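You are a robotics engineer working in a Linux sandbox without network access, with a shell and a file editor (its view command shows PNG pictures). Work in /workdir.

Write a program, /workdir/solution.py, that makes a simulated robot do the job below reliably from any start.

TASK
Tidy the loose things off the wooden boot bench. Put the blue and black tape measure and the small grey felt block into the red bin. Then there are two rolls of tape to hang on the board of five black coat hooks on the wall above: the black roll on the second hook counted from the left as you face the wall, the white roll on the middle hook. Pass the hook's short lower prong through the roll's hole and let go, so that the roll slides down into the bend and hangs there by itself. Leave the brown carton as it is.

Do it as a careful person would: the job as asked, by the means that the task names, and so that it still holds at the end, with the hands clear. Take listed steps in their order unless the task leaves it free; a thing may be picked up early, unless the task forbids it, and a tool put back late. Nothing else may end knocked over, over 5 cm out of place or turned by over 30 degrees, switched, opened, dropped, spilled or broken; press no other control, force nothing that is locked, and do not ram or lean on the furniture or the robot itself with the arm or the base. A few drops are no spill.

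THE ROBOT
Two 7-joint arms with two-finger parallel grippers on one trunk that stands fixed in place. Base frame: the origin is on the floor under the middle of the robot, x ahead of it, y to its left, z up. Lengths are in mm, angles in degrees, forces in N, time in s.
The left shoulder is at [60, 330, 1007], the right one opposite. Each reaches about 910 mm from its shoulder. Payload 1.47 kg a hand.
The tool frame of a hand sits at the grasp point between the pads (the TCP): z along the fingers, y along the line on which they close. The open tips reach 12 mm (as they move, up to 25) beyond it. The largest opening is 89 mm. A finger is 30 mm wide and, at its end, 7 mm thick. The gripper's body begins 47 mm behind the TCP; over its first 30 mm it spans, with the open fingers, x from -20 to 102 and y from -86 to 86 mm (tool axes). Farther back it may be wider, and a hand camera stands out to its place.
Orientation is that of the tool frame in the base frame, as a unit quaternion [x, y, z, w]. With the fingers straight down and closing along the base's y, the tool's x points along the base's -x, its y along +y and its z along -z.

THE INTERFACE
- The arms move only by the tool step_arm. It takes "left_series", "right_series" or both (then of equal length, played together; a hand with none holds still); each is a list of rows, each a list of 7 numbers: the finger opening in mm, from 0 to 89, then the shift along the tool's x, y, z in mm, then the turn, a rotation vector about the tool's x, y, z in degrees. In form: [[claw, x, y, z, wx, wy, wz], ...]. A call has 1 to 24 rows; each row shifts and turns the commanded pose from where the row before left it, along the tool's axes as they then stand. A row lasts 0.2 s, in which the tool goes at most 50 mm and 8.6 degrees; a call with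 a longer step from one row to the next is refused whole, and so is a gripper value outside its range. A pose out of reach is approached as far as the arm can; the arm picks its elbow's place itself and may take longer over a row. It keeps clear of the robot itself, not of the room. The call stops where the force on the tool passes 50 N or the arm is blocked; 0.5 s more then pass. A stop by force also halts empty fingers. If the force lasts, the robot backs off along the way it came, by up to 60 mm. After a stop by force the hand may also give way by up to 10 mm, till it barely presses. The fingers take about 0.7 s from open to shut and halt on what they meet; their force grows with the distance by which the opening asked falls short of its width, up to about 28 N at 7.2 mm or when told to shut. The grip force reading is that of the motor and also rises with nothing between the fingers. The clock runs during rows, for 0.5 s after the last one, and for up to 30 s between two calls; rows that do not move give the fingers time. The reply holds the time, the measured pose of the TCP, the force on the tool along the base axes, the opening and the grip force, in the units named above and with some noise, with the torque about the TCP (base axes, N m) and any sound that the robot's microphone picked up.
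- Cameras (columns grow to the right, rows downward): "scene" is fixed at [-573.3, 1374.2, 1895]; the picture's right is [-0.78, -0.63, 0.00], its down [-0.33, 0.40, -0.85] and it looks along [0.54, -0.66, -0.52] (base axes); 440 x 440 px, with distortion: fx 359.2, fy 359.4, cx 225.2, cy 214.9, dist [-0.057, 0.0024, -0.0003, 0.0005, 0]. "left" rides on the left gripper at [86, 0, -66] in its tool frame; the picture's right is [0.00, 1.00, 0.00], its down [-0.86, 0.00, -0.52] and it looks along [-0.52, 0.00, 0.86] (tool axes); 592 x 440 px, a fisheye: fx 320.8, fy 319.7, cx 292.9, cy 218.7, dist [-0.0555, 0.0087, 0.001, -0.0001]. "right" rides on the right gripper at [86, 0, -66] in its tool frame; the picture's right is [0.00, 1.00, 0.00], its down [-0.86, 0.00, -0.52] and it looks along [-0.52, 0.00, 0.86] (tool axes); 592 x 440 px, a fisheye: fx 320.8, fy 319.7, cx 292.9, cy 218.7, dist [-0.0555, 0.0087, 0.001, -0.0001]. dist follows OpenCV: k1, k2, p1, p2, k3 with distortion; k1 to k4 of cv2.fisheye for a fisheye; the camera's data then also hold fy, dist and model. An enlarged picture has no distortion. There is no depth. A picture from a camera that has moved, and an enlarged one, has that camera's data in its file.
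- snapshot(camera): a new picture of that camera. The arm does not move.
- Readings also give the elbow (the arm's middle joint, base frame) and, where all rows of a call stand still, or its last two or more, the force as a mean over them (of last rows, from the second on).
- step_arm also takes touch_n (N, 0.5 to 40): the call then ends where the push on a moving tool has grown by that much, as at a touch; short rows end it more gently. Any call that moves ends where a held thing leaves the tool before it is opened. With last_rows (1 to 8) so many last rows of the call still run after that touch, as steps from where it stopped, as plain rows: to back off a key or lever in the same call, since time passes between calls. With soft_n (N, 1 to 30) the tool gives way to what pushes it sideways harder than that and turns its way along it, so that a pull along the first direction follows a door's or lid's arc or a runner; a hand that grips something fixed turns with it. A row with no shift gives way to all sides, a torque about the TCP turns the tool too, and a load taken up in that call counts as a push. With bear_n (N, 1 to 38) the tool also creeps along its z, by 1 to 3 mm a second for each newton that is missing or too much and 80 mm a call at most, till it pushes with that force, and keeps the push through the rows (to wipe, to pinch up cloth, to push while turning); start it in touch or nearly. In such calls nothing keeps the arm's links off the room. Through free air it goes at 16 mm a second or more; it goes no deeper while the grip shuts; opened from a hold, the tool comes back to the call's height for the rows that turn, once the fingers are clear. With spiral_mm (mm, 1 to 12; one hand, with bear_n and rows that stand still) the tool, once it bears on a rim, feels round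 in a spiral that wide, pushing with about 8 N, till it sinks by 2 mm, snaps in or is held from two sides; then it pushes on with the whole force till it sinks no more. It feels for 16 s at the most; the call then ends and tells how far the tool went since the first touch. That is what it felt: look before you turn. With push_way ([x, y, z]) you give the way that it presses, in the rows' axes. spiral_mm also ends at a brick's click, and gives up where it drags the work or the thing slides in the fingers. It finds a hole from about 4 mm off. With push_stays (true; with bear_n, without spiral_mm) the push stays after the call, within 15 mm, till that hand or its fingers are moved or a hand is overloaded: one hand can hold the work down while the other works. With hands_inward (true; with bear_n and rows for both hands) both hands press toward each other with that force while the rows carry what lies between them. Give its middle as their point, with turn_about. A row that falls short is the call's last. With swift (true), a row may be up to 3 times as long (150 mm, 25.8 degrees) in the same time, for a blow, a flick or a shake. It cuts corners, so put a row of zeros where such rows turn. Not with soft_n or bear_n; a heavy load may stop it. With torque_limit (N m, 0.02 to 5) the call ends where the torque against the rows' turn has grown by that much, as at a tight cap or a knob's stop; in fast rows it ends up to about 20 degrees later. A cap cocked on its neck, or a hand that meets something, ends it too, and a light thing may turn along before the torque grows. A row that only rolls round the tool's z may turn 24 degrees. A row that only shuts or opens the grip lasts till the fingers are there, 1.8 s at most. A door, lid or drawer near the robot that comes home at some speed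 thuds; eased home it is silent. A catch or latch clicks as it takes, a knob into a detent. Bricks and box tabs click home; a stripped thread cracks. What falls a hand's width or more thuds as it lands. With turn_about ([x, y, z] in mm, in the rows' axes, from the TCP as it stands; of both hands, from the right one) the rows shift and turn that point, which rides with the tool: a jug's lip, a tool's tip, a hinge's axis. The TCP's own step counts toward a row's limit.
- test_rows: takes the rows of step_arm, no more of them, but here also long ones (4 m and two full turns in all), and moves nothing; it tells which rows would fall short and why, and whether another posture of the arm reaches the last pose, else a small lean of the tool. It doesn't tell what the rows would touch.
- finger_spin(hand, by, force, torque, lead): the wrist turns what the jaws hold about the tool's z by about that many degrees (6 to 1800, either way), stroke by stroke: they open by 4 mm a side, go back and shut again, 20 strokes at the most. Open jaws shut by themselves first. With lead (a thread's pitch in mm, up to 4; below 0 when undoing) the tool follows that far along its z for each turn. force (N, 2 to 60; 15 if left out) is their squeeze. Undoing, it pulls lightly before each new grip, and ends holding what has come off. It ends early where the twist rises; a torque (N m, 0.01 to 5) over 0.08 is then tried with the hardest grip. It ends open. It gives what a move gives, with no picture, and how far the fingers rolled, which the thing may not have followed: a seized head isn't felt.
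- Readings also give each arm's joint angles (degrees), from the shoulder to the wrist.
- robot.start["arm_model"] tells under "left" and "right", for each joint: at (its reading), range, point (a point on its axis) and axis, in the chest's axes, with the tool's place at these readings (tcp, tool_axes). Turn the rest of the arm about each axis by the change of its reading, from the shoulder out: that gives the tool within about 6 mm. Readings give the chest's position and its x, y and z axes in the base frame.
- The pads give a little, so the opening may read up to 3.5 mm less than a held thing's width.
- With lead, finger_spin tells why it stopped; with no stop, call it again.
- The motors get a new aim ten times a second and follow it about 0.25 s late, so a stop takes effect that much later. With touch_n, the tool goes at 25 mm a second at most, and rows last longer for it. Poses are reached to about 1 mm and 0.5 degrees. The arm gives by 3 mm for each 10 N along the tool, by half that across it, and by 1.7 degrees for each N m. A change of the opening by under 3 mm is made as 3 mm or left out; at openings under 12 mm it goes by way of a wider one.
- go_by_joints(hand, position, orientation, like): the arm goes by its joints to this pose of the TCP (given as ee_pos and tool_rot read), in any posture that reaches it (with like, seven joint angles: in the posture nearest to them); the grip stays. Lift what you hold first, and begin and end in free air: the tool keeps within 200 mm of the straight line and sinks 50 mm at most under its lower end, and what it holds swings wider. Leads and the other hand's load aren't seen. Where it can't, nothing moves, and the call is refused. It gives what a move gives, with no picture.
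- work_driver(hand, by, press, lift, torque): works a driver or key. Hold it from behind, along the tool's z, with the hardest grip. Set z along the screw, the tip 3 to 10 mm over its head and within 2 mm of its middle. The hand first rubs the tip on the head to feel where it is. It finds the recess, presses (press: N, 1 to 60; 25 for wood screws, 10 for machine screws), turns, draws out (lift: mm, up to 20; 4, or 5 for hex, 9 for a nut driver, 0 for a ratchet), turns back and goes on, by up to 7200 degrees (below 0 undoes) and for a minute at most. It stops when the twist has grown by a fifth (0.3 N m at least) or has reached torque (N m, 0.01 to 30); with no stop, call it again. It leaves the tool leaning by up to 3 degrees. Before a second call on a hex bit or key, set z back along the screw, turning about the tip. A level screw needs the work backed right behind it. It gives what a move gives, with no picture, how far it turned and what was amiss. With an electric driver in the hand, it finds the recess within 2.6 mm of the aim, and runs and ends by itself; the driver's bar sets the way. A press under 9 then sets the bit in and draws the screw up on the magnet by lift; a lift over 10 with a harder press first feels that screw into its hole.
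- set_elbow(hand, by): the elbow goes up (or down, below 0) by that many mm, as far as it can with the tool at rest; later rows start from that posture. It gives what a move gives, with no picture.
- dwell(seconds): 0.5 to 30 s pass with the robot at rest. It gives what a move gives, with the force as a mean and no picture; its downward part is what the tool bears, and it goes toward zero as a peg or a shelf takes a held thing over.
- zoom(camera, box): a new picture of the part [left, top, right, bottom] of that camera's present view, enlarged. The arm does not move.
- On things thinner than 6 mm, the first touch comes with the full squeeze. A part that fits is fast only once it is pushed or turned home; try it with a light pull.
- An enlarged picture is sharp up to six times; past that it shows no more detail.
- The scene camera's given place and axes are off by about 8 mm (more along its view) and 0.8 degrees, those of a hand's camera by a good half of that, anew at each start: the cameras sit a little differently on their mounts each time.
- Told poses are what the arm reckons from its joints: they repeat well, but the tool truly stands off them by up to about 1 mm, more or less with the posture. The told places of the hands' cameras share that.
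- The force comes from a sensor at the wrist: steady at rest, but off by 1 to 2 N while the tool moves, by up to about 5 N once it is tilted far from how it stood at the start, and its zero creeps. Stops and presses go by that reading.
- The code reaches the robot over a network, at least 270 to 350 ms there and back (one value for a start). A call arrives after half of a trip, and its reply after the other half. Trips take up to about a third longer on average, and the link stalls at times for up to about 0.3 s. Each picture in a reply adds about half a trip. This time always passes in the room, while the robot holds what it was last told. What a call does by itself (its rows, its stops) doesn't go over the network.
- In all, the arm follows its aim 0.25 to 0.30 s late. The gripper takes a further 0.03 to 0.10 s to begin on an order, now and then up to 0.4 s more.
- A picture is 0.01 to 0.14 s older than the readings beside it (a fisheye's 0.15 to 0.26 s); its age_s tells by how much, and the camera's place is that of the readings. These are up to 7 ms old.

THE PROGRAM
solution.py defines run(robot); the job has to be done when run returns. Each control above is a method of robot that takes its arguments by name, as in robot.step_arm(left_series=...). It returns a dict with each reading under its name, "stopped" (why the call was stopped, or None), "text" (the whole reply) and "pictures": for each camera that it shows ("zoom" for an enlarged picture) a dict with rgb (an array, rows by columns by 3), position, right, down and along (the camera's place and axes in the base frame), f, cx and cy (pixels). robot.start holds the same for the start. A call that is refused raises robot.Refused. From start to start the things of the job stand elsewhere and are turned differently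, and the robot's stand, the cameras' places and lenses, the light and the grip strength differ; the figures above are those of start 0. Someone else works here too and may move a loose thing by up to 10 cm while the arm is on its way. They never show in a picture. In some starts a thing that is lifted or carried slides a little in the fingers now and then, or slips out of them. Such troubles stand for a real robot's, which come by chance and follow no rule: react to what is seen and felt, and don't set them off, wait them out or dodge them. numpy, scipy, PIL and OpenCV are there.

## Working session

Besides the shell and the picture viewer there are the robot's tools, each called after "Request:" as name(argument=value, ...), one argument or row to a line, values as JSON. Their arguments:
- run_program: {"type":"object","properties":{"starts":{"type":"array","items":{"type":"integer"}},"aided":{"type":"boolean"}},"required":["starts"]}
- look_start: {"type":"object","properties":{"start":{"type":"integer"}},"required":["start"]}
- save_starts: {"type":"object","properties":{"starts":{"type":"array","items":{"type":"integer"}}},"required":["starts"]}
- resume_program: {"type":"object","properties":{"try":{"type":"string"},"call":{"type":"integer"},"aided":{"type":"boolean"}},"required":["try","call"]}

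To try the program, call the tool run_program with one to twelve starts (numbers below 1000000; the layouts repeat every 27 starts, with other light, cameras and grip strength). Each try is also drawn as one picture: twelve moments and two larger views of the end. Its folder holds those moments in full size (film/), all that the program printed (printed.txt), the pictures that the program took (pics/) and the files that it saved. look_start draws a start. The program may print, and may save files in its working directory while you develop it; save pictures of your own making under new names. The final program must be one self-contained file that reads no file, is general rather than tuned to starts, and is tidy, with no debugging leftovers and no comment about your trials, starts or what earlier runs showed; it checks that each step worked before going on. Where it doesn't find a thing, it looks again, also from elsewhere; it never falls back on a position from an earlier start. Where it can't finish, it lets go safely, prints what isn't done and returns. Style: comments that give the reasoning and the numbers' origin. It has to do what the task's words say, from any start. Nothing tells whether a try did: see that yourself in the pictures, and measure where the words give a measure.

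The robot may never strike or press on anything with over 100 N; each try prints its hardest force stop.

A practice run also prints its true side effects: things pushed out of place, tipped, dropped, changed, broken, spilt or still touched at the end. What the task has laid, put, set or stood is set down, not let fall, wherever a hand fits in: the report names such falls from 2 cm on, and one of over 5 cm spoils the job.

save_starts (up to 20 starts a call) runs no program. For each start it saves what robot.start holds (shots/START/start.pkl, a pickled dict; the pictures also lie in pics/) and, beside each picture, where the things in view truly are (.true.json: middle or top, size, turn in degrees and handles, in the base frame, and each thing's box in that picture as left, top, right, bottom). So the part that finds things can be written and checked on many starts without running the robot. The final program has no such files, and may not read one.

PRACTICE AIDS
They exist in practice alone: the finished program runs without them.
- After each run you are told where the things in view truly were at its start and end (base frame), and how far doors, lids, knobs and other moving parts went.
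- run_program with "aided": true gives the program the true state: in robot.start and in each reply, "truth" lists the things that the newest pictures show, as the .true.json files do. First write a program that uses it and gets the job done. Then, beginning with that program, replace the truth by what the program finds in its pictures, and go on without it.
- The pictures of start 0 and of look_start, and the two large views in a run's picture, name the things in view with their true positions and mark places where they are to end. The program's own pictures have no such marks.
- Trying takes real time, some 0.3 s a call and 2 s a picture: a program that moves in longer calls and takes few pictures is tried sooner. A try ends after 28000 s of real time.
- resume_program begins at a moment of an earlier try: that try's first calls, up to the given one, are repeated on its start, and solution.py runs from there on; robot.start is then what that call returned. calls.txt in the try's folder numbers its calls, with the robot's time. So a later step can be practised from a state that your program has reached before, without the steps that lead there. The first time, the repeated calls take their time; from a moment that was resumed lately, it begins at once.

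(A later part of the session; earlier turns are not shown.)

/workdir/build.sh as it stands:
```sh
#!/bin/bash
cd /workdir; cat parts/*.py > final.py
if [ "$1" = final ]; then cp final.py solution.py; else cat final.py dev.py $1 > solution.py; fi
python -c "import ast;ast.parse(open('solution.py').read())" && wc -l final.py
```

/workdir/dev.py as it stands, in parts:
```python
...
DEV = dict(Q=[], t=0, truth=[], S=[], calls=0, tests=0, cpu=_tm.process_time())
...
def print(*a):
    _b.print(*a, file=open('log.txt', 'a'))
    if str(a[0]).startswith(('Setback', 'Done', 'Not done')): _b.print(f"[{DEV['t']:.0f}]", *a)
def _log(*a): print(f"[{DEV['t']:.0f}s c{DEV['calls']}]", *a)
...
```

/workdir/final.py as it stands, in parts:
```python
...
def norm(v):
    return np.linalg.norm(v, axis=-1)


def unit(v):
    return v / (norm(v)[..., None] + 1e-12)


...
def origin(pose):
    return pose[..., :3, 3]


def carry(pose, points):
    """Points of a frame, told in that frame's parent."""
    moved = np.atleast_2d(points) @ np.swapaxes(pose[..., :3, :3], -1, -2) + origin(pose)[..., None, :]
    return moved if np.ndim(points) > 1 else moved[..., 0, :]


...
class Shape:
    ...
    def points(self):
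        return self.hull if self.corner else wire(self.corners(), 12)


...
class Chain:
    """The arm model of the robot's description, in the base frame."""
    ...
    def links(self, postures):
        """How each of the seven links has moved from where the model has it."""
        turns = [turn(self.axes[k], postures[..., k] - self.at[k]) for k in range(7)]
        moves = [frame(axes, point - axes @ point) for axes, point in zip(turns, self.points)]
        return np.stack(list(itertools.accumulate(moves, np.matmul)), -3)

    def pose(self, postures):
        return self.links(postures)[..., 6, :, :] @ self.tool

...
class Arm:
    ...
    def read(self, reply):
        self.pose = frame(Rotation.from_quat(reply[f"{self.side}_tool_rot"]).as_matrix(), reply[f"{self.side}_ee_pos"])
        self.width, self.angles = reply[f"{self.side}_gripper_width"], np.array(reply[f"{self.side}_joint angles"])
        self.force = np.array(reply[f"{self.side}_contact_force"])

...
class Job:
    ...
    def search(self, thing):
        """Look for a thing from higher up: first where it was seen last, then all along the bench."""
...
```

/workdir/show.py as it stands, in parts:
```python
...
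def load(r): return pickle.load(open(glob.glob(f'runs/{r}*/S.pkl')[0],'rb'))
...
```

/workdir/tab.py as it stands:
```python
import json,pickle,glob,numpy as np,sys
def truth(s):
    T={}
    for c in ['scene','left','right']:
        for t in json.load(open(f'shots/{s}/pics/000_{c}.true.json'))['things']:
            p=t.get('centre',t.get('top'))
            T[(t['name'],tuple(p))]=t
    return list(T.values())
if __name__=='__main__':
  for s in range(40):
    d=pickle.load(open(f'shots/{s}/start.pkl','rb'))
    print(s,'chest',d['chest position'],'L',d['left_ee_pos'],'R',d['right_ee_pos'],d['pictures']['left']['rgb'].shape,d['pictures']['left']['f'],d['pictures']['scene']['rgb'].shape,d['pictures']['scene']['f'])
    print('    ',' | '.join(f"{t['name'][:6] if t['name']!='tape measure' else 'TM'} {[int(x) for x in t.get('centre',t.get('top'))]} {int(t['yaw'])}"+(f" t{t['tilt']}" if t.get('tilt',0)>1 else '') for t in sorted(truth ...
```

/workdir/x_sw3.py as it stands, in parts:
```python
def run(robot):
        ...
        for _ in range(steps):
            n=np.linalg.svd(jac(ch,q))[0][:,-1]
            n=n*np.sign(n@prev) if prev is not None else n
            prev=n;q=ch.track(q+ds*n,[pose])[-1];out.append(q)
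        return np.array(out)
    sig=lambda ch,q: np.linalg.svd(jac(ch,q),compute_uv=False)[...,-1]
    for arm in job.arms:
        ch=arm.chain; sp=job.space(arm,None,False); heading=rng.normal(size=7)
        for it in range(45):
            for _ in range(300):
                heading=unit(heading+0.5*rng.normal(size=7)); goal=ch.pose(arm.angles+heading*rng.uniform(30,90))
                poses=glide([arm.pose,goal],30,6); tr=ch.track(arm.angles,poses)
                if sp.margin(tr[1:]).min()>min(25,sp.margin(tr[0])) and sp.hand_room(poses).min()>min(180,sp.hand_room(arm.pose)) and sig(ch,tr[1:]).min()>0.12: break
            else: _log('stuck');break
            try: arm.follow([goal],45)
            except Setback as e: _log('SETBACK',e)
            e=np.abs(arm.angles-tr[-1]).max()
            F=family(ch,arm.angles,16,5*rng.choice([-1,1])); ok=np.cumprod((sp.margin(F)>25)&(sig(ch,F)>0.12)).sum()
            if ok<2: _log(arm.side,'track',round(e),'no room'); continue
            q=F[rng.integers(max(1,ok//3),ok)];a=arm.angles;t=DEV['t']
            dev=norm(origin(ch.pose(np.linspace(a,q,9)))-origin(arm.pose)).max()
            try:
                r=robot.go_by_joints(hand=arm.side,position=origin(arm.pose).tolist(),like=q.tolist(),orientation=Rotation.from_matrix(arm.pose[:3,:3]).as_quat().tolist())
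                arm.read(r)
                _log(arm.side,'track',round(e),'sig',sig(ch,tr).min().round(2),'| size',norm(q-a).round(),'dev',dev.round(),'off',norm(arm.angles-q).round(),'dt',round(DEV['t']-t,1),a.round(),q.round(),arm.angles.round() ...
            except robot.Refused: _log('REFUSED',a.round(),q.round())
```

```bash
cd /workdir && cat > t.py <<'E'
exec(open('final.py').read())
import pickle,glob,re
np.set_printoptions(precision=0,suppress=True,linewidth=200)
d=pickle.load(open('shots/11/start.pkl','rb'))
C={s:Chain(d,s) for s in('left','right')}
def feat(s,q):
    ch=C[s];L=ch.links(q);el=carry(L[2],ch.points[3]);wr=carry(L[4],ch.points[4]);sh=ch.shoulder
    ax=unit(wr-sh);e=el-sh;e=unit(e-ax*(e@ax));up=unit(Z-ax*ax[2])
    return el-sh,wr-sh,np.degrees(np.arctan2(np.cross(up,e)@ax,up@e)),origin(ch.pose(q))-sh
R=[]
for l in open('runs/023_start11/log.txt'):
    if '| size' not in l: continue
    s=l.split()[2];A=[np.array(x.split(),float) for x in re.findall(r'\[([-\d. ]+)\]',l)];off=float(re.search(r'off ([\d.]+)',l)[1])
    R.append((off,s,A[0],A[1],A[2] if len(A)>2 else None))
R.sort(key=lambda r:-r[0])
for off,s,a,q,g in R[:14]:
    el,wr,sw,t=feat(s,q);print(int(off),s,q,'el',el,'wr',wr,'tcp',t,'sw',round(sw),'from',round(feat(s,a)[2]),'got',g is not None and (round(feat(s,g)[2]),feat(s,g)[0]))
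print()
for off,s,a,q,g in sorted(R[14:],key=lambda r:-abs(feat(r[1],r[3])[2]))[:22]:
    el,wr,sw,t=feat(s,q);print(int(off),s,q,'el',el,'wr',wr,'tcp',t,'sw',round(sw),'from',round(feat(s,a)[2]))
print()
for s,q in [('left',[20,-89,22,141,101,-70,-120]),('left',[0,-90,-37,135,85,-43,-125]),('left',[44,-70,-9,144,30,7,-78]),('right',[91,74,-142,111,-146,-32,-151]),('left',[33,-51,7,132,89,-42,-80]),('left',[-41,-68,-7,138,97,-4,-107]),('left',[-40,-70,-9,140,92,16,-107]),('left',[32,-59,-39,112,49,56,-145]),('left',[-6,-57,-42,119,99,29,-155]),('left',[-27,-55,-42,124,119,18,-153]),('left',[-1,-92,-11,137,100,-47,-126])]:
    el,wr,sw,t=feat(s,np.array(q,float));print(s,q,'el',el,'wr',wr,'tcp',t,'sw',round(sw))
E
python t.py
```

```text
188 left [-140. -100.    3.  104.  137.    7. -103.] el [ 230. -189.    1.] wr [ 282. -209.  347.] tcp [ 232. -191.  600.] sw 176 from 172 got (40, array([ -44., -133.,  263.]))
105 right [-94. -70.  57. 156. 152. 124. -80.] el [ 62. 262. 127.] wr [217. -53. 138.] tcp [432.  82. 187.] sw -68 from -42 got (-9, array([-86.,  73., 276.]))
67 left [  46.  -85. -121.  112.   97.   56. -163.] el [-172.  243.   -1.] wr [  70.  420. -184.] tcp [ 291.  550. -151.] sw -68 from -21 got (-25, array([-48., 270., 116.]))
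52 left [  37.  -73. -108.  131.  119.   66. -162.] el [-198.  211.   70.] wr [ 84. 367. -70.] tcp [279. 512.  17.] sw -68 from -27 got (-33, array([-94., 207., 192.]))
45 left [  58.  -76. -108.  153.  137.   97. -163.] el [-110.  271.   55.] wr [201. 176. -78.] tcp [387. 313.  37.] sw -74 from -46 got (-46, array([-40., 231., 183.]))
40 left [  -9.  -64.  -73.  153.   92.   96. -102.] el [-261.    9.  142.] wr [-27. 264.  83.] tcp [125. 242. 291.] sw -64 from -26 got (-38, array([-175.,  -15.,  240.]))
25 left [ 38.  -1. -39. 165. 162. 146. -92.] el [ 48.   4. 294.] wr [216.   4. -15.] tcp [357. -54. 194.] sw -1 from -2 got (-2, array([ 47.,   9., 294.]))
21 left [ -62.  -61.  -50.  144.  108.  135. -106.] el [-148. -193.  172.] wr [-193.  153.  208.] tcp [-82.  43. 413.] sw -61 from -74 got (-48, array([-100., -187.,  209.]))
16 left [  81.   -4. -150.  164.  142.   90. -149.] el [ 16.  69. 289.] wr [ 80. 205. -28.] tcp [296. 343. -55.] sw -2 from -4 got (-3, array([ 12.,  68., 290.]))
12 left [-141.  -17.   34.   73.   41.  139.  -90.] el [ 53.  -5. 293.] wr [ 12. 248. 533.] tcp [123. 252. 301.] sw 23 from 4 got (18, array([ 43., -11., 294.]))
11 left [ 103.  -15. -128.   67.  115.  140. -109.] el [ 64.  95. 275.] wr [333. 261. 427.] tcp [270.  30. 522.] sw -17 from -58 got (-21, array([ 60., 103., 273.]))
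10 left [  60.  -17. -155.   70.  108.   86. -102.] el [-46. 125. 266.] wr [-94. 457. 370.] tcp [113. 566. 479.] sw -9 from -12 got (-12, array([-53., 125., 265.]))
10 left [  68.  -15. -151.   90.  108.  133. -153.] el [-21. 121. 271.] wr [ 17. 470. 268.] tcp [212. 355. 391.] sw -8 from -15 got (-11, array([-30., 122., 270.]))
10 left [  74.   10. -154.  158.  132.  108. -163.] el [ 23.   2. 297.] wr [ 45. 245.  44.] tcp [265. 355. 121.] sw 4 from 7 got (5, array([ 29.,   4., 296.]))

3 left [-128.  -99.   -0.  117.  148.   22. -134.] el [ 183. -235.    6.] wr [ 163. -209.  356.] tcp [ 135. -153.  606.] sw -180 from -166
2 right [ -23.  -51.   -5.   86.   94.   63. -137.] el [-181.   72.  225.] wr [-71.  -7. 549.] tcp [ 89. 109. 716.] sw 148 from 167
2 left [ 75. -44.  -4.  79. 157.  86. 132.] el [-39. 161. 247.] wr [ 17.  39. 572.] tcp [-103.  135.  779.] sw -139 from -139
1 left [ 25. -79. -15. 119. 127.  56.  33.] el [-246.  130.  106.] wr [-66. 142. 407.] tcp [-40.  56. 649.] sw -135 from 173
8 right [-66. -42.  -7.  73.  89. 150. -79.] el [-70. 141. 253.] wr [-60.  27. 585.] tcp [102. 175. 448.] sw 133 from 155
4 right [-39. -40.   9.  69.  69.  84. -83.] el [-110.  100.  258.] wr [ -7.  75. 593.] tcp [217. 200. 617.] sw -127 from -100
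5 left [ 81. -62. -13. 104. 118.  16. -15.] el [-25. 234. 183.] wr [ 79.  81. 481.] tcp [166. -79. 665.] sw -120 from -142
3 right [ 50. -56.  22.  86. -45. 108. -50.] el [-154. -153.  204.] wr [-192.   -2.  519.] tcp [ 60.  40. 481.] sw -116 from -92
1 left [ 48. -67. -32.  94. 159.  77.  76.] el [-148.  206.  155.] wr [ 33. 280. 447.] tcp [-41. 374. 676.] sw -114 from -137
2 left [  1. -40.  17.  67.  87.  11. -40.] el [-150.  -13.  257.] wr [-75. -97. 589.] tcp [  38. -142.  817.] sw 113 from 89
8 right [-80. -55. -10.  98.  79. 147. -70.] el [-46. 206. 210.] wr [-75.  24. 509.] tcp [131. 125. 392.] sw 112 from 120
6 right [ 67. -64.  35.  96. -72. 150. -58.] el [-123. -213.  167.] wr [-273.  -54.  442.] tcp [ -35. -137.  384.] sw -105 from -113
5 left [-154.  -73.   13.  130.  134.   49. -123.] el [ 244. -106.  135.] wr [ 56.  64. 378.] tcp [  9. 250. 551.] sw 101 from 82
1 left [  57.  -52.  -45.   68.  -33.   95. -162.] el [-82. 195. 210.] wr [ 71. 333. 494.] tcp [304. 322. 381.] sw -101 from -137
7 left [-162.  -75.  -17.  132.  116.   78. -108.] el [252. -98. 124.] wr [  -5. -109.  363.] tcp [-22.  52. 565.] sw -100 from -149
1 left [  69.  -57.  -25.  100.    7.   92. -161.] el [-58. 213. 200.] wr [137. 118. 475.] tcp [ 204. -106.  365.] sw -95 from -104
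1 left [105. -84. -62. 137. 162. 148. -99.] el [120. 267.  55.] wr [313.  -3. 170.] tcp [365. 234. 259.] sw -92 from -102
6 right [101. -55. -20. 102. -48. 139. -85.] el [  58. -204.  209.] wr [140.   1. 481.] tcp [241.  -6. 244.] sw 89 from 23
1 left [ 98. -80. -85. 130. 127. 125. -96.] el [ 92. 278.  55.] wr [377.  73.  54.] tcp [412. 197. 278.] sw -82 from -71
5 right [-47. -43.   8.  84.  97. 130. -98.] el [-105.  123.  250.] wr [ 41.  35. 557.] tcp [126. 266. 478.] sw -82 from -51
7 left [  69.  -38.  -55.   58.   66.  136. -142.] el [-16. 162. 249.] wr [161. 272. 532.] tcp [ 77.  29. 503.] sw -81 from -123
5 left [ -65.  -44.  -30.   90.   59.   52. -102.] el [ -96. -144.  242.] wr [-184.   73.  504.] tcp [-83. 280. 621.] sw -72 from -47

left [20, -89, 22, 141, 101, -70, -120] el [-281.   81.   54.] wr [-108.  -91.  306.] tcp [ 16. 125. 372.] sw 117
left [0, -90, -37, 135, 85, -43, -125] el [-293.   32.   42.] wr [-106.  210.  279.] tcp [-28. 452. 229.] sw -111
left [44, -70, -9, 144, 30, 7, -78] el [-180.  185.  149.] wr [ 70.   2. 315.] tcp [ 272. -123.  417.] sw -43
right [91, 74, -142, 111, -146, -32, -151] el [ 28. 271. 121.] wr [244. 151. 370.] tcp [395. -53. 322.] sw -105
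left [33, -51, 7, 132, 89, -42, -80] el [-167.  101.  225.] wr [  85. -107.  353.] tcp [321. -13. 398.] sw 15
left [-41, -68, -7, 138, 97, -4, -107] el [-194. -161.  158.] wr [  5.  59. 346.] tcp [103. 290. 406.] sw -42
left [-40, -70, -9, 140, 92, 16, -107] el [-203. -159.  149.] wr [ -5.  63. 336.] tcp [160. 242. 421.] sw -52
left [32, -59, -39, 112, 49, 56, -145] el [-178.  150.  186.] wr [ 97. 236. 388.] tcp [305. 102. 462.] sw -79
left [-6, -57, -42, 119, 99, 29, -155] el [-227.   11.  192.] wr [-33. 259. 349.] tcp [161. 391. 456.] sw -70
left [-27, -55, -42, 124, 119, 18, -153] el [-210.  -67.  200.] wr [-92. 238. 326.] tcp [ 31. 460. 377.] sw -63
left [-1, -92, -11, 137, 100, -47, -126] el [-295.    5.   41.] wr [-108.   64.  333.] tcp [ -2. 299. 340.] sw -147
```

```bash
cd /workdir && ls old; grep -rn "set_elbow" old/* *.py | cut -c1-220 | head; grep -h set_elbow runs/*/calls.txt | wc -l
python - <<'E'
s=open('x_sw3.py').read()
i=s.index("            q=F[rng.integers")
s=s[:i]+'''            zs=carry(ch.links(np.vstack([arm.angles,F]))[:,2],ch.points[3])[:,2]; dz=np.diff(zs)
            mono=np.cumprod(dz*dz[0]>0).sum(); ok=min(ok,mono)
            k=rng.integers(ok//2,ok);q=F[k];a=arm.angles;t=DEV['t'];p=arm.pose
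            try:
                r=robot.set_elbow(hand=arm.side,by=float(zs[k+1]-zs[0]))
                arm.read(r)
                _log(arm.side,'track',round(e),'| size',norm(q-a).round(),'by',round(zs[k+1]-zs[0]),'got',round(carry(ch.links(arm.angles)[2],ch.points[3])[2]-zs[0]),'rate',(dz[[0,k]]/5).round(1),'off',norm(arm.angles-q).round(),'tool',norm(origin(arm.pose)-origin(p)).round(1),'dt',round(DEV['t']-t,1),*((a.round(),q.round(),arm.angles.round(),r['text'][:0],r['stopped']) if norm(arm.angles-q)>8 else ()))
                if it<2: _log(r['text'][-300:])
            except robot.Refused: _log('REFUSED',a.round(),q.round())
'''
s=s.replace('range(45)','range(36)')
open('x_sw4.py','w').write(s)
E
./build.sh x_sw4.py
```

```text
dev4.py
f_space_prm.py
parts4
0
1584 final.py
```

Request:
run_program(
  starts=[11],
)

```text
start 11: the program ran to its end; ended at 299 s after 140 calls; force stops 0; side effects: none; picture: runs/024_start11/film.png
truly, at the start (base frame, mm): tape measure middle [539.0, 0.0, 493.0], turned 27.0 degrees; parts bin middle [655.0, -384.0, 490.0], turned 98.0 degrees; felt block middle [628.0, 32.0, 477.0], turned 103.0 degrees; tape roll middle [740.0, 400.0, 480.0], turned -90.0 degrees; second coat hooks hook top [795.0, 390.0, 1568.0], turned -90.0 degrees; tape roll middle [740.0, 260.0, 480.0], turned -90.0 degrees; third coat hooks hook top [795.0, 250.0, 1568.0], turned -90.0 degrees
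truly, at the end (base frame, mm): tape measure middle [539.0, 0.0, 493.0], turned 27.0 degrees; parts bin middle [655.0, -384.0, 490.0], turned 98.0 degrees; felt block middle [628.0, 32.0, 477.0], turned 103.0 degrees; tape roll middle [740.0, 400.0, 480.0], turned -90.0 degrees; second coat hooks hook top [795.0, 390.0, 1568.0], turned -90.0 degrees; tape roll middle [740.0, 260.0, 480.0], turned -90.0 degrees; third coat hooks hook top [795.0, 250.0, 1568.0], turned -90.0 degrees
```

```bash
cd /workdir && cat runs/024_start11/log.txt | cut -c1-230 | sed 's/\[[0-9]*s c[0-9]*\] //; s/\.0//g; s/  */ /g' | grep -v "^\(left\|right\)_"
```

```text
look#1 wall 851.7 0.1 
look#1 wall 853.2 0.1 
left track 2 | size 55 by -18 got -16 rate [-0.6 -0.1] off 23 tool 0.7 dt 1.5 [ 76. -63. -28. 65. -60. 109. -151.] [ 100. -68. -1. 64. -95. 130. -147.] [ 90. -68. -12. 64. -80. 121. -147.] None
 -0.1]
chest position: [0.4, -0, 1007.1]
chest axes: [[1, -0001, 0], [0001, 1, 0], [0, 0, 1]]
left track 1 | size 25 by 4 got 0 rate [0.1 0.3] off 25 tool 0.2 dt 1.2 [ 98. -60. -3. 74. -55. 135. -152.] [ 83. -58. -11. 76. -43. 125. -160.] [ 98. -60. -3. 74. -55. 135. -151.] None
, 0, -0.1]
chest position: [0.3, -0, 1007.1]
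chest axes: [[1, 0, 0], [0, 1, 0], [0, 0, 1]]
left track 1 | size 20 by -9 got -4 rate [-0.4 -0.5] off 10 tool 0.2 dt 1.4 [ 106. -52. 10. 93. -26. 137. -147.] [ 91. -55. 10. 94. -22. 132. -159.] [ 99. -53. 10. 93. -24. 134. -153.] None
left track 0 | size 10 by 5 got 0 rate [0.4 0.5] off 10 tool 0.1 dt 1.2 [ 106. -66. -12. 63. -5. 140. -147.] [ 100. -65. -17. 63. -1. 140. -153.] [ 106. -66. -12. 63. -5. 140. -147.] None
left track 0 | size 74 by 108 got 106 rate [1.3 1.3] off 1 tool 1.3 dt 1.8
left track 0 | size 50 by -102 got -105 rate [-1.6 -2.3] off 1 tool 0.4 dt 1.6
left track 0 | size 40 by -95 got -96 rate [-2.3 -2.3] off 1 tool 1 dt 1.5
left track 0 | size 50 by -105 got -110 rate [-2.2 -1.9] off 2 tool 0.5 dt 1.6
left track 9 | size 68 by 147 got 141 rate [2.8 1.3] off 4 tool 0.7 dt 1.8
left track 4 | size 30 by 1 got 0 rate [0. 0.] off 30 tool 0.9 dt 1.1 [101. -16. -37. 152. -27. -6. 20.] [ 99. -16. -30. 154. -4. -6. 2.] [101. -16. -36. 153. -27. -6. 20.] None
left track 4 | size 63 by 7 got 3 rate [0.3 0. ] off 55 tool 0.4 dt 1.3 [ 97. -15. -64. 147. -14. -40. 50.] [ 52. -6. -26. 146. -26. -44. 69.] [ 91. -12. -60. 147. -17. -41. 55.] None
left track 4 | size 65 by 0 got 0 rate [0. 0.] off 65 tool 0.6 dt 1.1 [ 77. 0. -41. 119. 4. -69. 28.] [ 31. -0. 5. 119. 4. -69. 28.] [ 77. 0. -41. 119. 4. -69. 28.] None
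left track 4 | size 73 by -51 got -51 rate [-0.2 -1.3] off 0 tool 0.3 dt 1.9
left track 1 | size 50 by -58 got -54 rate [-1. -1.3] off 3 tool 1.3 dt 1.6
left track 1 | size 40 by -59 got -61 rate [-1.5 -1.4] off 1 tool 0.5 dt 1.5
left track 1 | size 45 by 67 got 67 rate [1.3 1.5] off 0 tool 0.1 dt 1.6
left track 1 | size 69 by -62 got -58 rate [-0.9 -0.8] off 6 tool 0.7 dt 1.8
left track 9 no room
left track 1 | size 45 by -48 got -45 rate [-0.7 -1.4] off 2 tool 1.9 dt 1.5
left track 10 | size 20 by -21 got -22 rate [-1. -1.2] off 1 tool 1.2 dt 1.4
left track 8 | size 35 by -72 got -75 rate [-1.8 -2.2] off 1 tool 0.5 dt 1.5
left track 12 | size 15 by -20 got -21 rate [-1.3 -1.4] off 1 tool 0.6 dt 1.3
left track 8 | size 50 by -70 got -65 rate [-1.5 -1.2] off 3 tool 0.5 dt 1.6
left track 15 | size 69 by 84 got 81 rate [1.3 0.9] off 3 tool 0.5 dt 1.8
left track 1 | size 69 by -76 got -74 rate [-0.6 -1.4] off 2 tool 1.3 dt 1.8
left track 4 | size 74 by 69 got 66 rate [0.8 0.9] off 4 tool 1.2 dt 1.7
left track 1 | size 55 by -86 got -88 rate [-1.8 -1.2] off 3 tool 0.9 dt 1.7
left track 3 | size 45 by 29 got 25 rate [0.9 0.4] off 11 tool 0.3 dt 1.6 [ 40. 48. -153. 112. 131. 109. 157.] [ 72. 38. -163. 109. 112. 91. 147.] [ 64. 40. -160. 110. 116. 95. 149.] None
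left track 8 | size 15 by 1 got 0 rate [0.1 0.1] off 15 tool 0.3 dt 1.2 [ 65. 14. -153. 141. 123. 115. 150.] [ 75. 13. -163. 140. 121. 113. 149.] [ 65. 14. -153. 141. 123. 115. 150.] None
left track 13 | size 20 by 3 got 1 rate [0.2 0.1] off 20 tool 0.8 dt 1.2 [ 44. -18. -147. 142. 124. 104. 142.] [ 58. -16. -161. 142. 127. 108. 144.] [ 44. -18. -147. 142. 125. 104. 142.] None
left track 1 | size 64 by -98 got -102 rate [-0.7 -2.5] off 2 tool 1.4 dt 1.8
left track 0 | size 45 by 74 got 69 rate [2.3 1. ] off 5 tool 0.7 dt 1.6
left track 1 | size 50 by 7 got 3 rate [0.3 0. ] off 40 tool 0.4 dt 1.3 [ 85. 16. -126. 156. 74. 48. 68.] [ 119. 10. -160. 157. 68. 40. 72.] [ 91. 14. -133. 156. 72. 46. 69.] None
left track 1 | size 47 by -25 got -20 rate [-0.1 -1.3] off 4 tool 0.4 dt 1.6
left track 0 | size 43 by 7 got 3 rate [0.5 0. ] off 39 tool 0.4 dt 1.3 [ 89. -13. -101. 147. 125. 32. 26.] [ 118. -3. -130. 149. 124. 40. 33.] [ 91. -10. -104. 148. 125. 34. 28.] None
left track 12 | size 55 by -146 got -151 rate [-2.1 -2.9] off 2 tool 0.7 dt 1.7
right track 0 | size 40 by 27 got 23 rate [1. 0.4] off 9 tool 0.4 dt 1.5 [ 48. -44. -33. 120. -18. 114. -134.] [ 18. -35. -17. 121. -10. 109. -150.] [ 25. -37. -21. 121. -12. 110. -147.] None
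1, 0.2]
chest position: [0.3, -0, 1007.1]
chest axes: [[1, 0, 0], [0, 1, 0], [0, 0, 1]]
right track 1 | size 30 by -32 got -32 rate [-0.8 -1.4] off 1 tool 0.9 dt 1.5
0]
chest position: [0.3, -0, 1007.1]
chest axes: [[1, 0001, 0], [-0001, 1, 0], [0, 0, 1]]
right track 0 no room
right track 0 | size 10 by -15 got -16 rate [-1.5 -1.6] off 1 tool 0.9 dt 1.3
right track 1 | size 20 by -30 got -30 rate [-1.3 -1.6] off 0 tool 0.6 dt 1.4
right track 0 | size 54 by -56 got -53 rate [-0.7 -1.4] off 2 tool 0.3 dt 1.6
right track 0 | size 40 by 6 got 1 rate [0.3 0.1] off 37 tool 0.6 dt 1.2 [ 85. -20. -34. 103. -81. 90. -86.] [ 54. -16. -13. 104. -72. 80. -88.] [ 82. -20. -33. 103. -80. 89. -87.] None
right track 5 | size 50 by 0 got 0 rate [0. 0.] off 50 tool 1.2 dt 1.2 [ 65. -4. -41. 57. -79. 104. -30.] [ 27. -3. -8. 57. -74. 102. -31.] [ 65. -5. -40. 57. -80. 104. -30.] None
right track 3 | size 20 by 1 got 0 rate [0.1 0. ] off 20 tool 0.3 dt 1.2 [ 79. 18. -21. 76. -89. 125. 27.] [ 68. 17. -6. 76. -94. 128. 27.] [ 79. 18. -21. 76. -89. 125. 27.] None
right track 3 | size 68 by -8 got -3 rate [-0. -0.3] off 20 tool 1.9 dt 1.8 [ 78. -7. -20. 79. -103. 131. 30.] [ 130. -17. -56. 81. -123. 143. 24.] [ 116. -12. -49. 80. -114. 138. 27.] None
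right track 0 | size 68 by -73 got -67 rate [-0.5 -1.6] off 4 tool 0.7 dt 1.7
right track 1 | size 25 by 35 got 36 rate [1.5 1.3] off 1 tool 0.5 dt 1.4
right track 1 | size 63 by 18 got 13 rate [0.8 0. ] off 41 tool 0.6 dt 1.4 [ 84. 22. -74. 122. -103. 119. 73.] [ 46. 8. -30. 123. -116. 134. 68.] [ 72. 14. -59. 122. -110. 128. 71.] None
right track 3 | size 50 by 3 got 0 rate [0.1 0. ] off 50 tool 0.3 dt 1.2 [ 89. -14. -41. 111. -118. 134. 80.] [ 52. -10. -9. 110. -110. 127. 84.] [ 89. -14. -41. 111. -118. 134. 80.] None
right track 1 | size 15 by -10 got -5 rate [-0.6 -0.8] off 6 tool 1 dt 1.3
right track 1 no room
right track 1 | size 63 by 22 got 19 rate [0.5 0.2] off 17 tool 1.4 dt 1.6 [ 110. -29. 50. 65. -122. 116. 76.] [ 152. -14. 40. 68. -161. 129. 61.] [ 140. -17. 46. 67. -152. 127. 65.] None
right track 2 | size 10 by 3 got 0 rate [0.3 0.3] off 10 tool 0.8 dt 1.1 [ 152. -41. 16. 94. -136. 107. 81.] [ 159. -40. 14. 95. -142. 110. 78.] [ 152. -41. 16. 94. -136. 107. 81.] None
right track 5 | size 55 by 18 got 14 rate [0.4 0.3] off 15 tool 0.2 dt 1.6 [ 141. -45. -17. 92. -149. 140. 132.] [ 106. -38. -11. 89. -114. 123. 147.] [ 116. -40. -13. 89. -123. 129. 144.] None
right track 1 | size 55 by 46 got 43 rate [0.7 0.9] off 4 tool 0.2 dt 1.7
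right track 1 | size 45 by 20 got 15 rate [0.4 0.5] off 9 tool 0.6 dt 1.5 [131. -74. -8. 117. -37. 90. 114.] [100. -70. -10. 119. -15. 78. 94.] [107. -71. -10. 119. -20. 80. 98.] None
right track 0 | size 30 by -3 got -1 rate [-0.1 -0.1] off 30 tool 0.7 dt 1.2 [ 97. -58. -4. 98. -12. 73. 123.] [117. -59. -3. 97. -30. 79. 135.] [ 97. -58. -4. 98. -12. 73. 123.] None
right track 2 | size 75 by 11 got 5 rate [0.1 0.1] off 37 tool 0.7 dt 1.6 [ 80. -32. -12. 56. -3. 83. 161.] [ 29. -26. -13. 53. 46. 92. 142.] [ 55. -30. -13. 56. 23. 85. 150.] None
right track 1 | size 50 by 28 got 24 rate [0.7 0.4] off 10 tool 0.7 dt 1.6 [ 76. -36. -42. 73. 46. 85. 145.] [ 44. -21. -42. 70. 74. 102. 137.] [ 51. -24. -44. 71. 69. 99. 138.] None
right track 1 no room
right track 1 | size 75 by 2 got 0 rate [0.1 0. ] off 75 tool 0.1 dt 1.2 [106. -8. -63. 107. 126. 129. 87.] [ 52. -4. -13. 108. 133. 134. 91.] [106. -8. -63. 107. 126. 129. 87.] None
right track 4 | size 45 by 2 got 0 rate [0.1 0. ] off 45 tool 0.1 dt 1.2 [107. 11. -54. 93. 111. 145. 104.] [ 78. 8. -21. 92. 104. 140. 102.] [107. 11. -54. 93. 111. 145. 104.] None
right track 0 | size 44 by 16 got 10 rate [0.7 0.1] off 25 tool 0.4 dt 1.4 [100. -24. -57. 104. 98. 127. 94.] [ 67. -13. -37. 105. 112. 140. 98.] [ 86. -17. -50. 104. 106. 135. 96.] None
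right track 1 | size 50 by -51 got -45 rate [-1. -1.] off 6 tool 1.1 dt 1.6
right track 1 | size 40 by 21 got 16 rate [0.5 0.5] off 9 tool 0.6 dt 1.4 [ 87. -66. -9. 111. 69. 107. 109.] [ 59. -61. -12. 110. 85. 130. 104.] [ 66. -63. -12. 110. 81. 125. 104.] None
right track 0 | size 10 by 1 got 0 rate [0.1 0.1] off 10 tool 0.4 dt 1.3 [ 46. -71. 4. 153. 81. 112. 154.] [ 53. -71. 2. 153. 78. 106. 155.] [ 46. -71. 4. 153. 81. 112. 154.] None
right track 0 | size 20 by -3 got 1 rate [-0.2 -0.1] off 20 tool 0.1 dt 1.2 [ 29. -92. -2. 143. 66. 99. 154.] [ 43. -92. 0. 144. 60. 87. 158.] [ 29. -92. -2. 143. 66. 99. 154.] None
right track 1 | size 30 by -34 got -36 rate [-1.1 -1.2] off 2 tool 0.7 dt 1.5
right track 1 | size 73 by 59 got 56 rate [1.6 0.2] off 15 tool 0.2 dt 1.7 [ 47. -47. -51. 160. 77. 32. 142.] [ -1. -28. -12. 159. 91. 63. 138.] [ 10. -29. -21. 159. 90. 58. 138.] None
right track 1 | size 25 by 1 got 0 rate [0.1 0. ] off 25 tool 0.1 dt 1.2 [ -1. -11. -31. 169. 77. 52. 107.] [-18. -9. -13. 169. 79. 55. 106.] [ -1. -11. -31. 169. 77. 52. 107.] None
right track 1 | size 75 by -49 got -45 rate [-0.1 -1.2] off 4 tool 0.4 dt 1.8
```

```bash
cd /workdir && cat mock.py; mkdir -p old/parts5 && cp parts/* dev.py mock.py old/parts5/
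```

```text
import pickle,sys,time,builtins
exec(open('final.py').read())
from tab import truth
np.set_printoptions(precision=1,suppress=True,linewidth=220)
V='-v' in sys.argv
class Mock:
    class Refused(Exception): pass
    def __init__(s,d):
        s.start=d;s.ch={n:Chain(d,n) for n in('left','right')};s.q={n:np.array(d[n+'_joint angles']) for n in s.ch};s.w={n:88.8 for n in s.ch};s.t=0;s.hold=30;s.n=[0,0];s.low=99;s.log=[]
    def reply(s,stopped=None):
        r={'stopped':stopped}
        for n in s.ch:
            p=s.ch[n].pose(s.q[n]);r.update({n+'_ee_pos':origin(p),n+'_tool_rot':Rotation.from_matrix(p[:3,:3]).as_quat(),n+'_gripper_width':s.w[n],n+'_joint angles':s.q[n],n+'_contact_force':[0,0,0]})
        return r
    def note(s,n,Q):
        arm=s.job.arms[n=='right'];m=s.job.space(arm,arm.load,False).margin(Q).min();s.low=min(s.low,m);return m
    def step_arm(s,touch_n=None,**k):
        (n,rows),=k.items();n=n.split('_')[0];p=s.ch[n].pose(s.q[n]);P=[]
        for r in rows: p=p@twist(r[1:]);P.append(p)
        Q=s.ch[n].track(s.q[n],P);m=s.note(n,Q);s.q[n]=np.clip(Q[-1],s.ch[n].low,s.ch[n].high);s.t+=.85+.2*len(rows);s.w[n]=rows[-1][0] or s.hold
        if V and len(rows)>5: print('      rows',n,len(rows),origin(P[-1]).round(),'margin',round(m))
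        return s.reply('touch' if touch_n==3 and origin(P[-1]@s.job.arms[n=='right'].load[1])[2]<462 else None)
    def go_by_joints(s,hand,position,orientation,like):
        like=np.array(like);m=s.note(hand,np.linspace(s.q[hand],like,12));s.t+=1.4+np.abs(like-s.q[hand]).max()/50;s.n[bool(s.job.arms[hand=='right'].load)]+=1
        goal=s.ch[hand].pose(like);s.q[hand]=s.ch[hand].track(like+R.normal(0,2,7),[goal]*3)[-1]
        if V: print('      swing',hand,like.round(),np.round(position),'margin',round(m))
        return s.reply()
    def dwell(s,seconds): s.t+=.85;return s.reply()
R=np.random.default_rng(1)
class J(Job):
    def look(s,arm):
        s.robot.t+=1.5;seen=[]
        for t,p in s.true.items():
            if arm.load and arm.load[0] is t or t in s.hung: continue
            if t.pose is not None and t.seen_from==np.inf and t is not s.bin: s.true[t]=p=t.pose
            if norm(origin(p)-origin(arm.pose))<500: t.shape=t.shapes[0];t.pose=p@shift(*R.normal(0,1,2));t.seen_from=200;t.last_place=origin(p);seen.append(t)
        return seen
    def plan(s,thing,d):
        t0=time.process_time()
        try: r=super().plan(thing,d)
        except NoWay: s.notes.append('NOWAY '+thing.name);raise
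        s.robot.hold=r[1].width;l=inverse(s.room.wall)@r[1].pose
        s.notes.append(f"{thing.name[:2]}:{r[0].side[0]}{round(r[1].cost)}")
        if V: print('  plan',thing.name,r[0].side,'lean',round(np.degrees(np.arccos(np.clip(-l[2,2],-1,1)))),'yaw',round(np.degrees(np.arctan2(l[0,1],-l[1,1]))),'cost',round(r[1].cost),'onward',len(r[2].costs),r[2].costs.min().round(),'cpu',round(time.process_time()-t0,1))
        return r
    def travel(s,arm,work,*a,**k):
        t0=time.process_time();r=super().travel(arm,work,*a,**k)
        if V: print('    travel',arm.side,origin(work[0]).round(),r,'cpu',round(time.process_time()-t0,1))
        if not r: s.notes.append('x')
        return r
    def measure_grip(s,arm):
        if not getattr(s,'piv',None) is arm.load[0]: s.piv=arm.load[0];arm.load=arm.load[0],spin(Y,R.uniform(-3,9)*PIV)@arm.load[1]@shift(z=R.uniform(-10,0))
    def thread(s,arm,hook): arm.follow([threading_pose(hook,HOME)@inverse(arm.load[1])],5);s.robot.t+=35;return True
PIV=1
import copy;PROB=[];STAT=[];_route=Space.route
def route(s,a,t):
    t0=time.process_time();r=_route(s,a,t)
    if r is not None: STAT.append((norm(np.diff(np.vstack([a,r]),axis=0)).sum(),norm(t.postures-a).min(),len(r),time.process_time()-t0))
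    if r is None: PROB.append((st,copy.deepcopy(s),a,t,r is not None))
    return r
Space.route=route
Arm_view=Arm.view
Arm.view=lambda s,picture=None: picture and Arm_view(s,picture)
def refit_rack(v,r,d): return r,np.ones(5)
def find_rack(v,w): return RACK,5
def refit_roll(v,g): return g[len(g)//2],1
for st in eval(sys.argv[1]):
    d=pickle.load(open(f'shots/{st}/start.pkl','rb'));m=Mock(d);job=J(m);m.job=job;job.notes=[];t0=time.process_time();job.first_look()
    T=truth(st);h=[t for t in T if 'third' in t['name']][0];RACK=shift(*h['top'])@spin(Z,h['yaw']+90)@shift(-5.7,0,-32)
    job.room.wall=spin(Z,h['yaw']+90)@shift(np.array(h['top'])@turn(Z,h['yaw']+90)[:,0]+55,0,460)
    rolls=sorted([t for t in T if t['name']=='tape roll'],key=lambda t:-carry(inverse(RACK),t['centre'])[1]);g=lambda n:[t for t in T if t['name']==n][0]
    P=lambda t:shift(*t['centre'][:2],460)@spin(Z,t['yaw'])
    job.true={job.bin:P(g('parts bin')),job.black:P(rolls[0]),job.white:P(rolls[1]),job.measure:P(g('tape measure')),job.block:P(g('felt block'))}
    steps={'tm':lambda:job.stow(job.measure,job.block),'bl':lambda:job.stow(job.block,None),'b':lambda:job.hang(job.black,2),'w':lambda:job.hang(job.white,3),'p':job.park_both}
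    miss=[n for n,f in steps.items() if not job.attempt(f,3)]
    print(st,'MISSING' if miss else 'ok',miss,'t',round(m.t),'swings',m.n,'low',round(m.low),'cpu',round(time.process_time()-t0),'out',[int(a.is_out()) for a in job.arms],' '.join(job.notes),flush=True)
if '-p' in sys.argv: pickle.dump(PROB,open(sys.argv[-1],'wb'))
print(np.mean(STAT,0),np.max(STAT,0))
```

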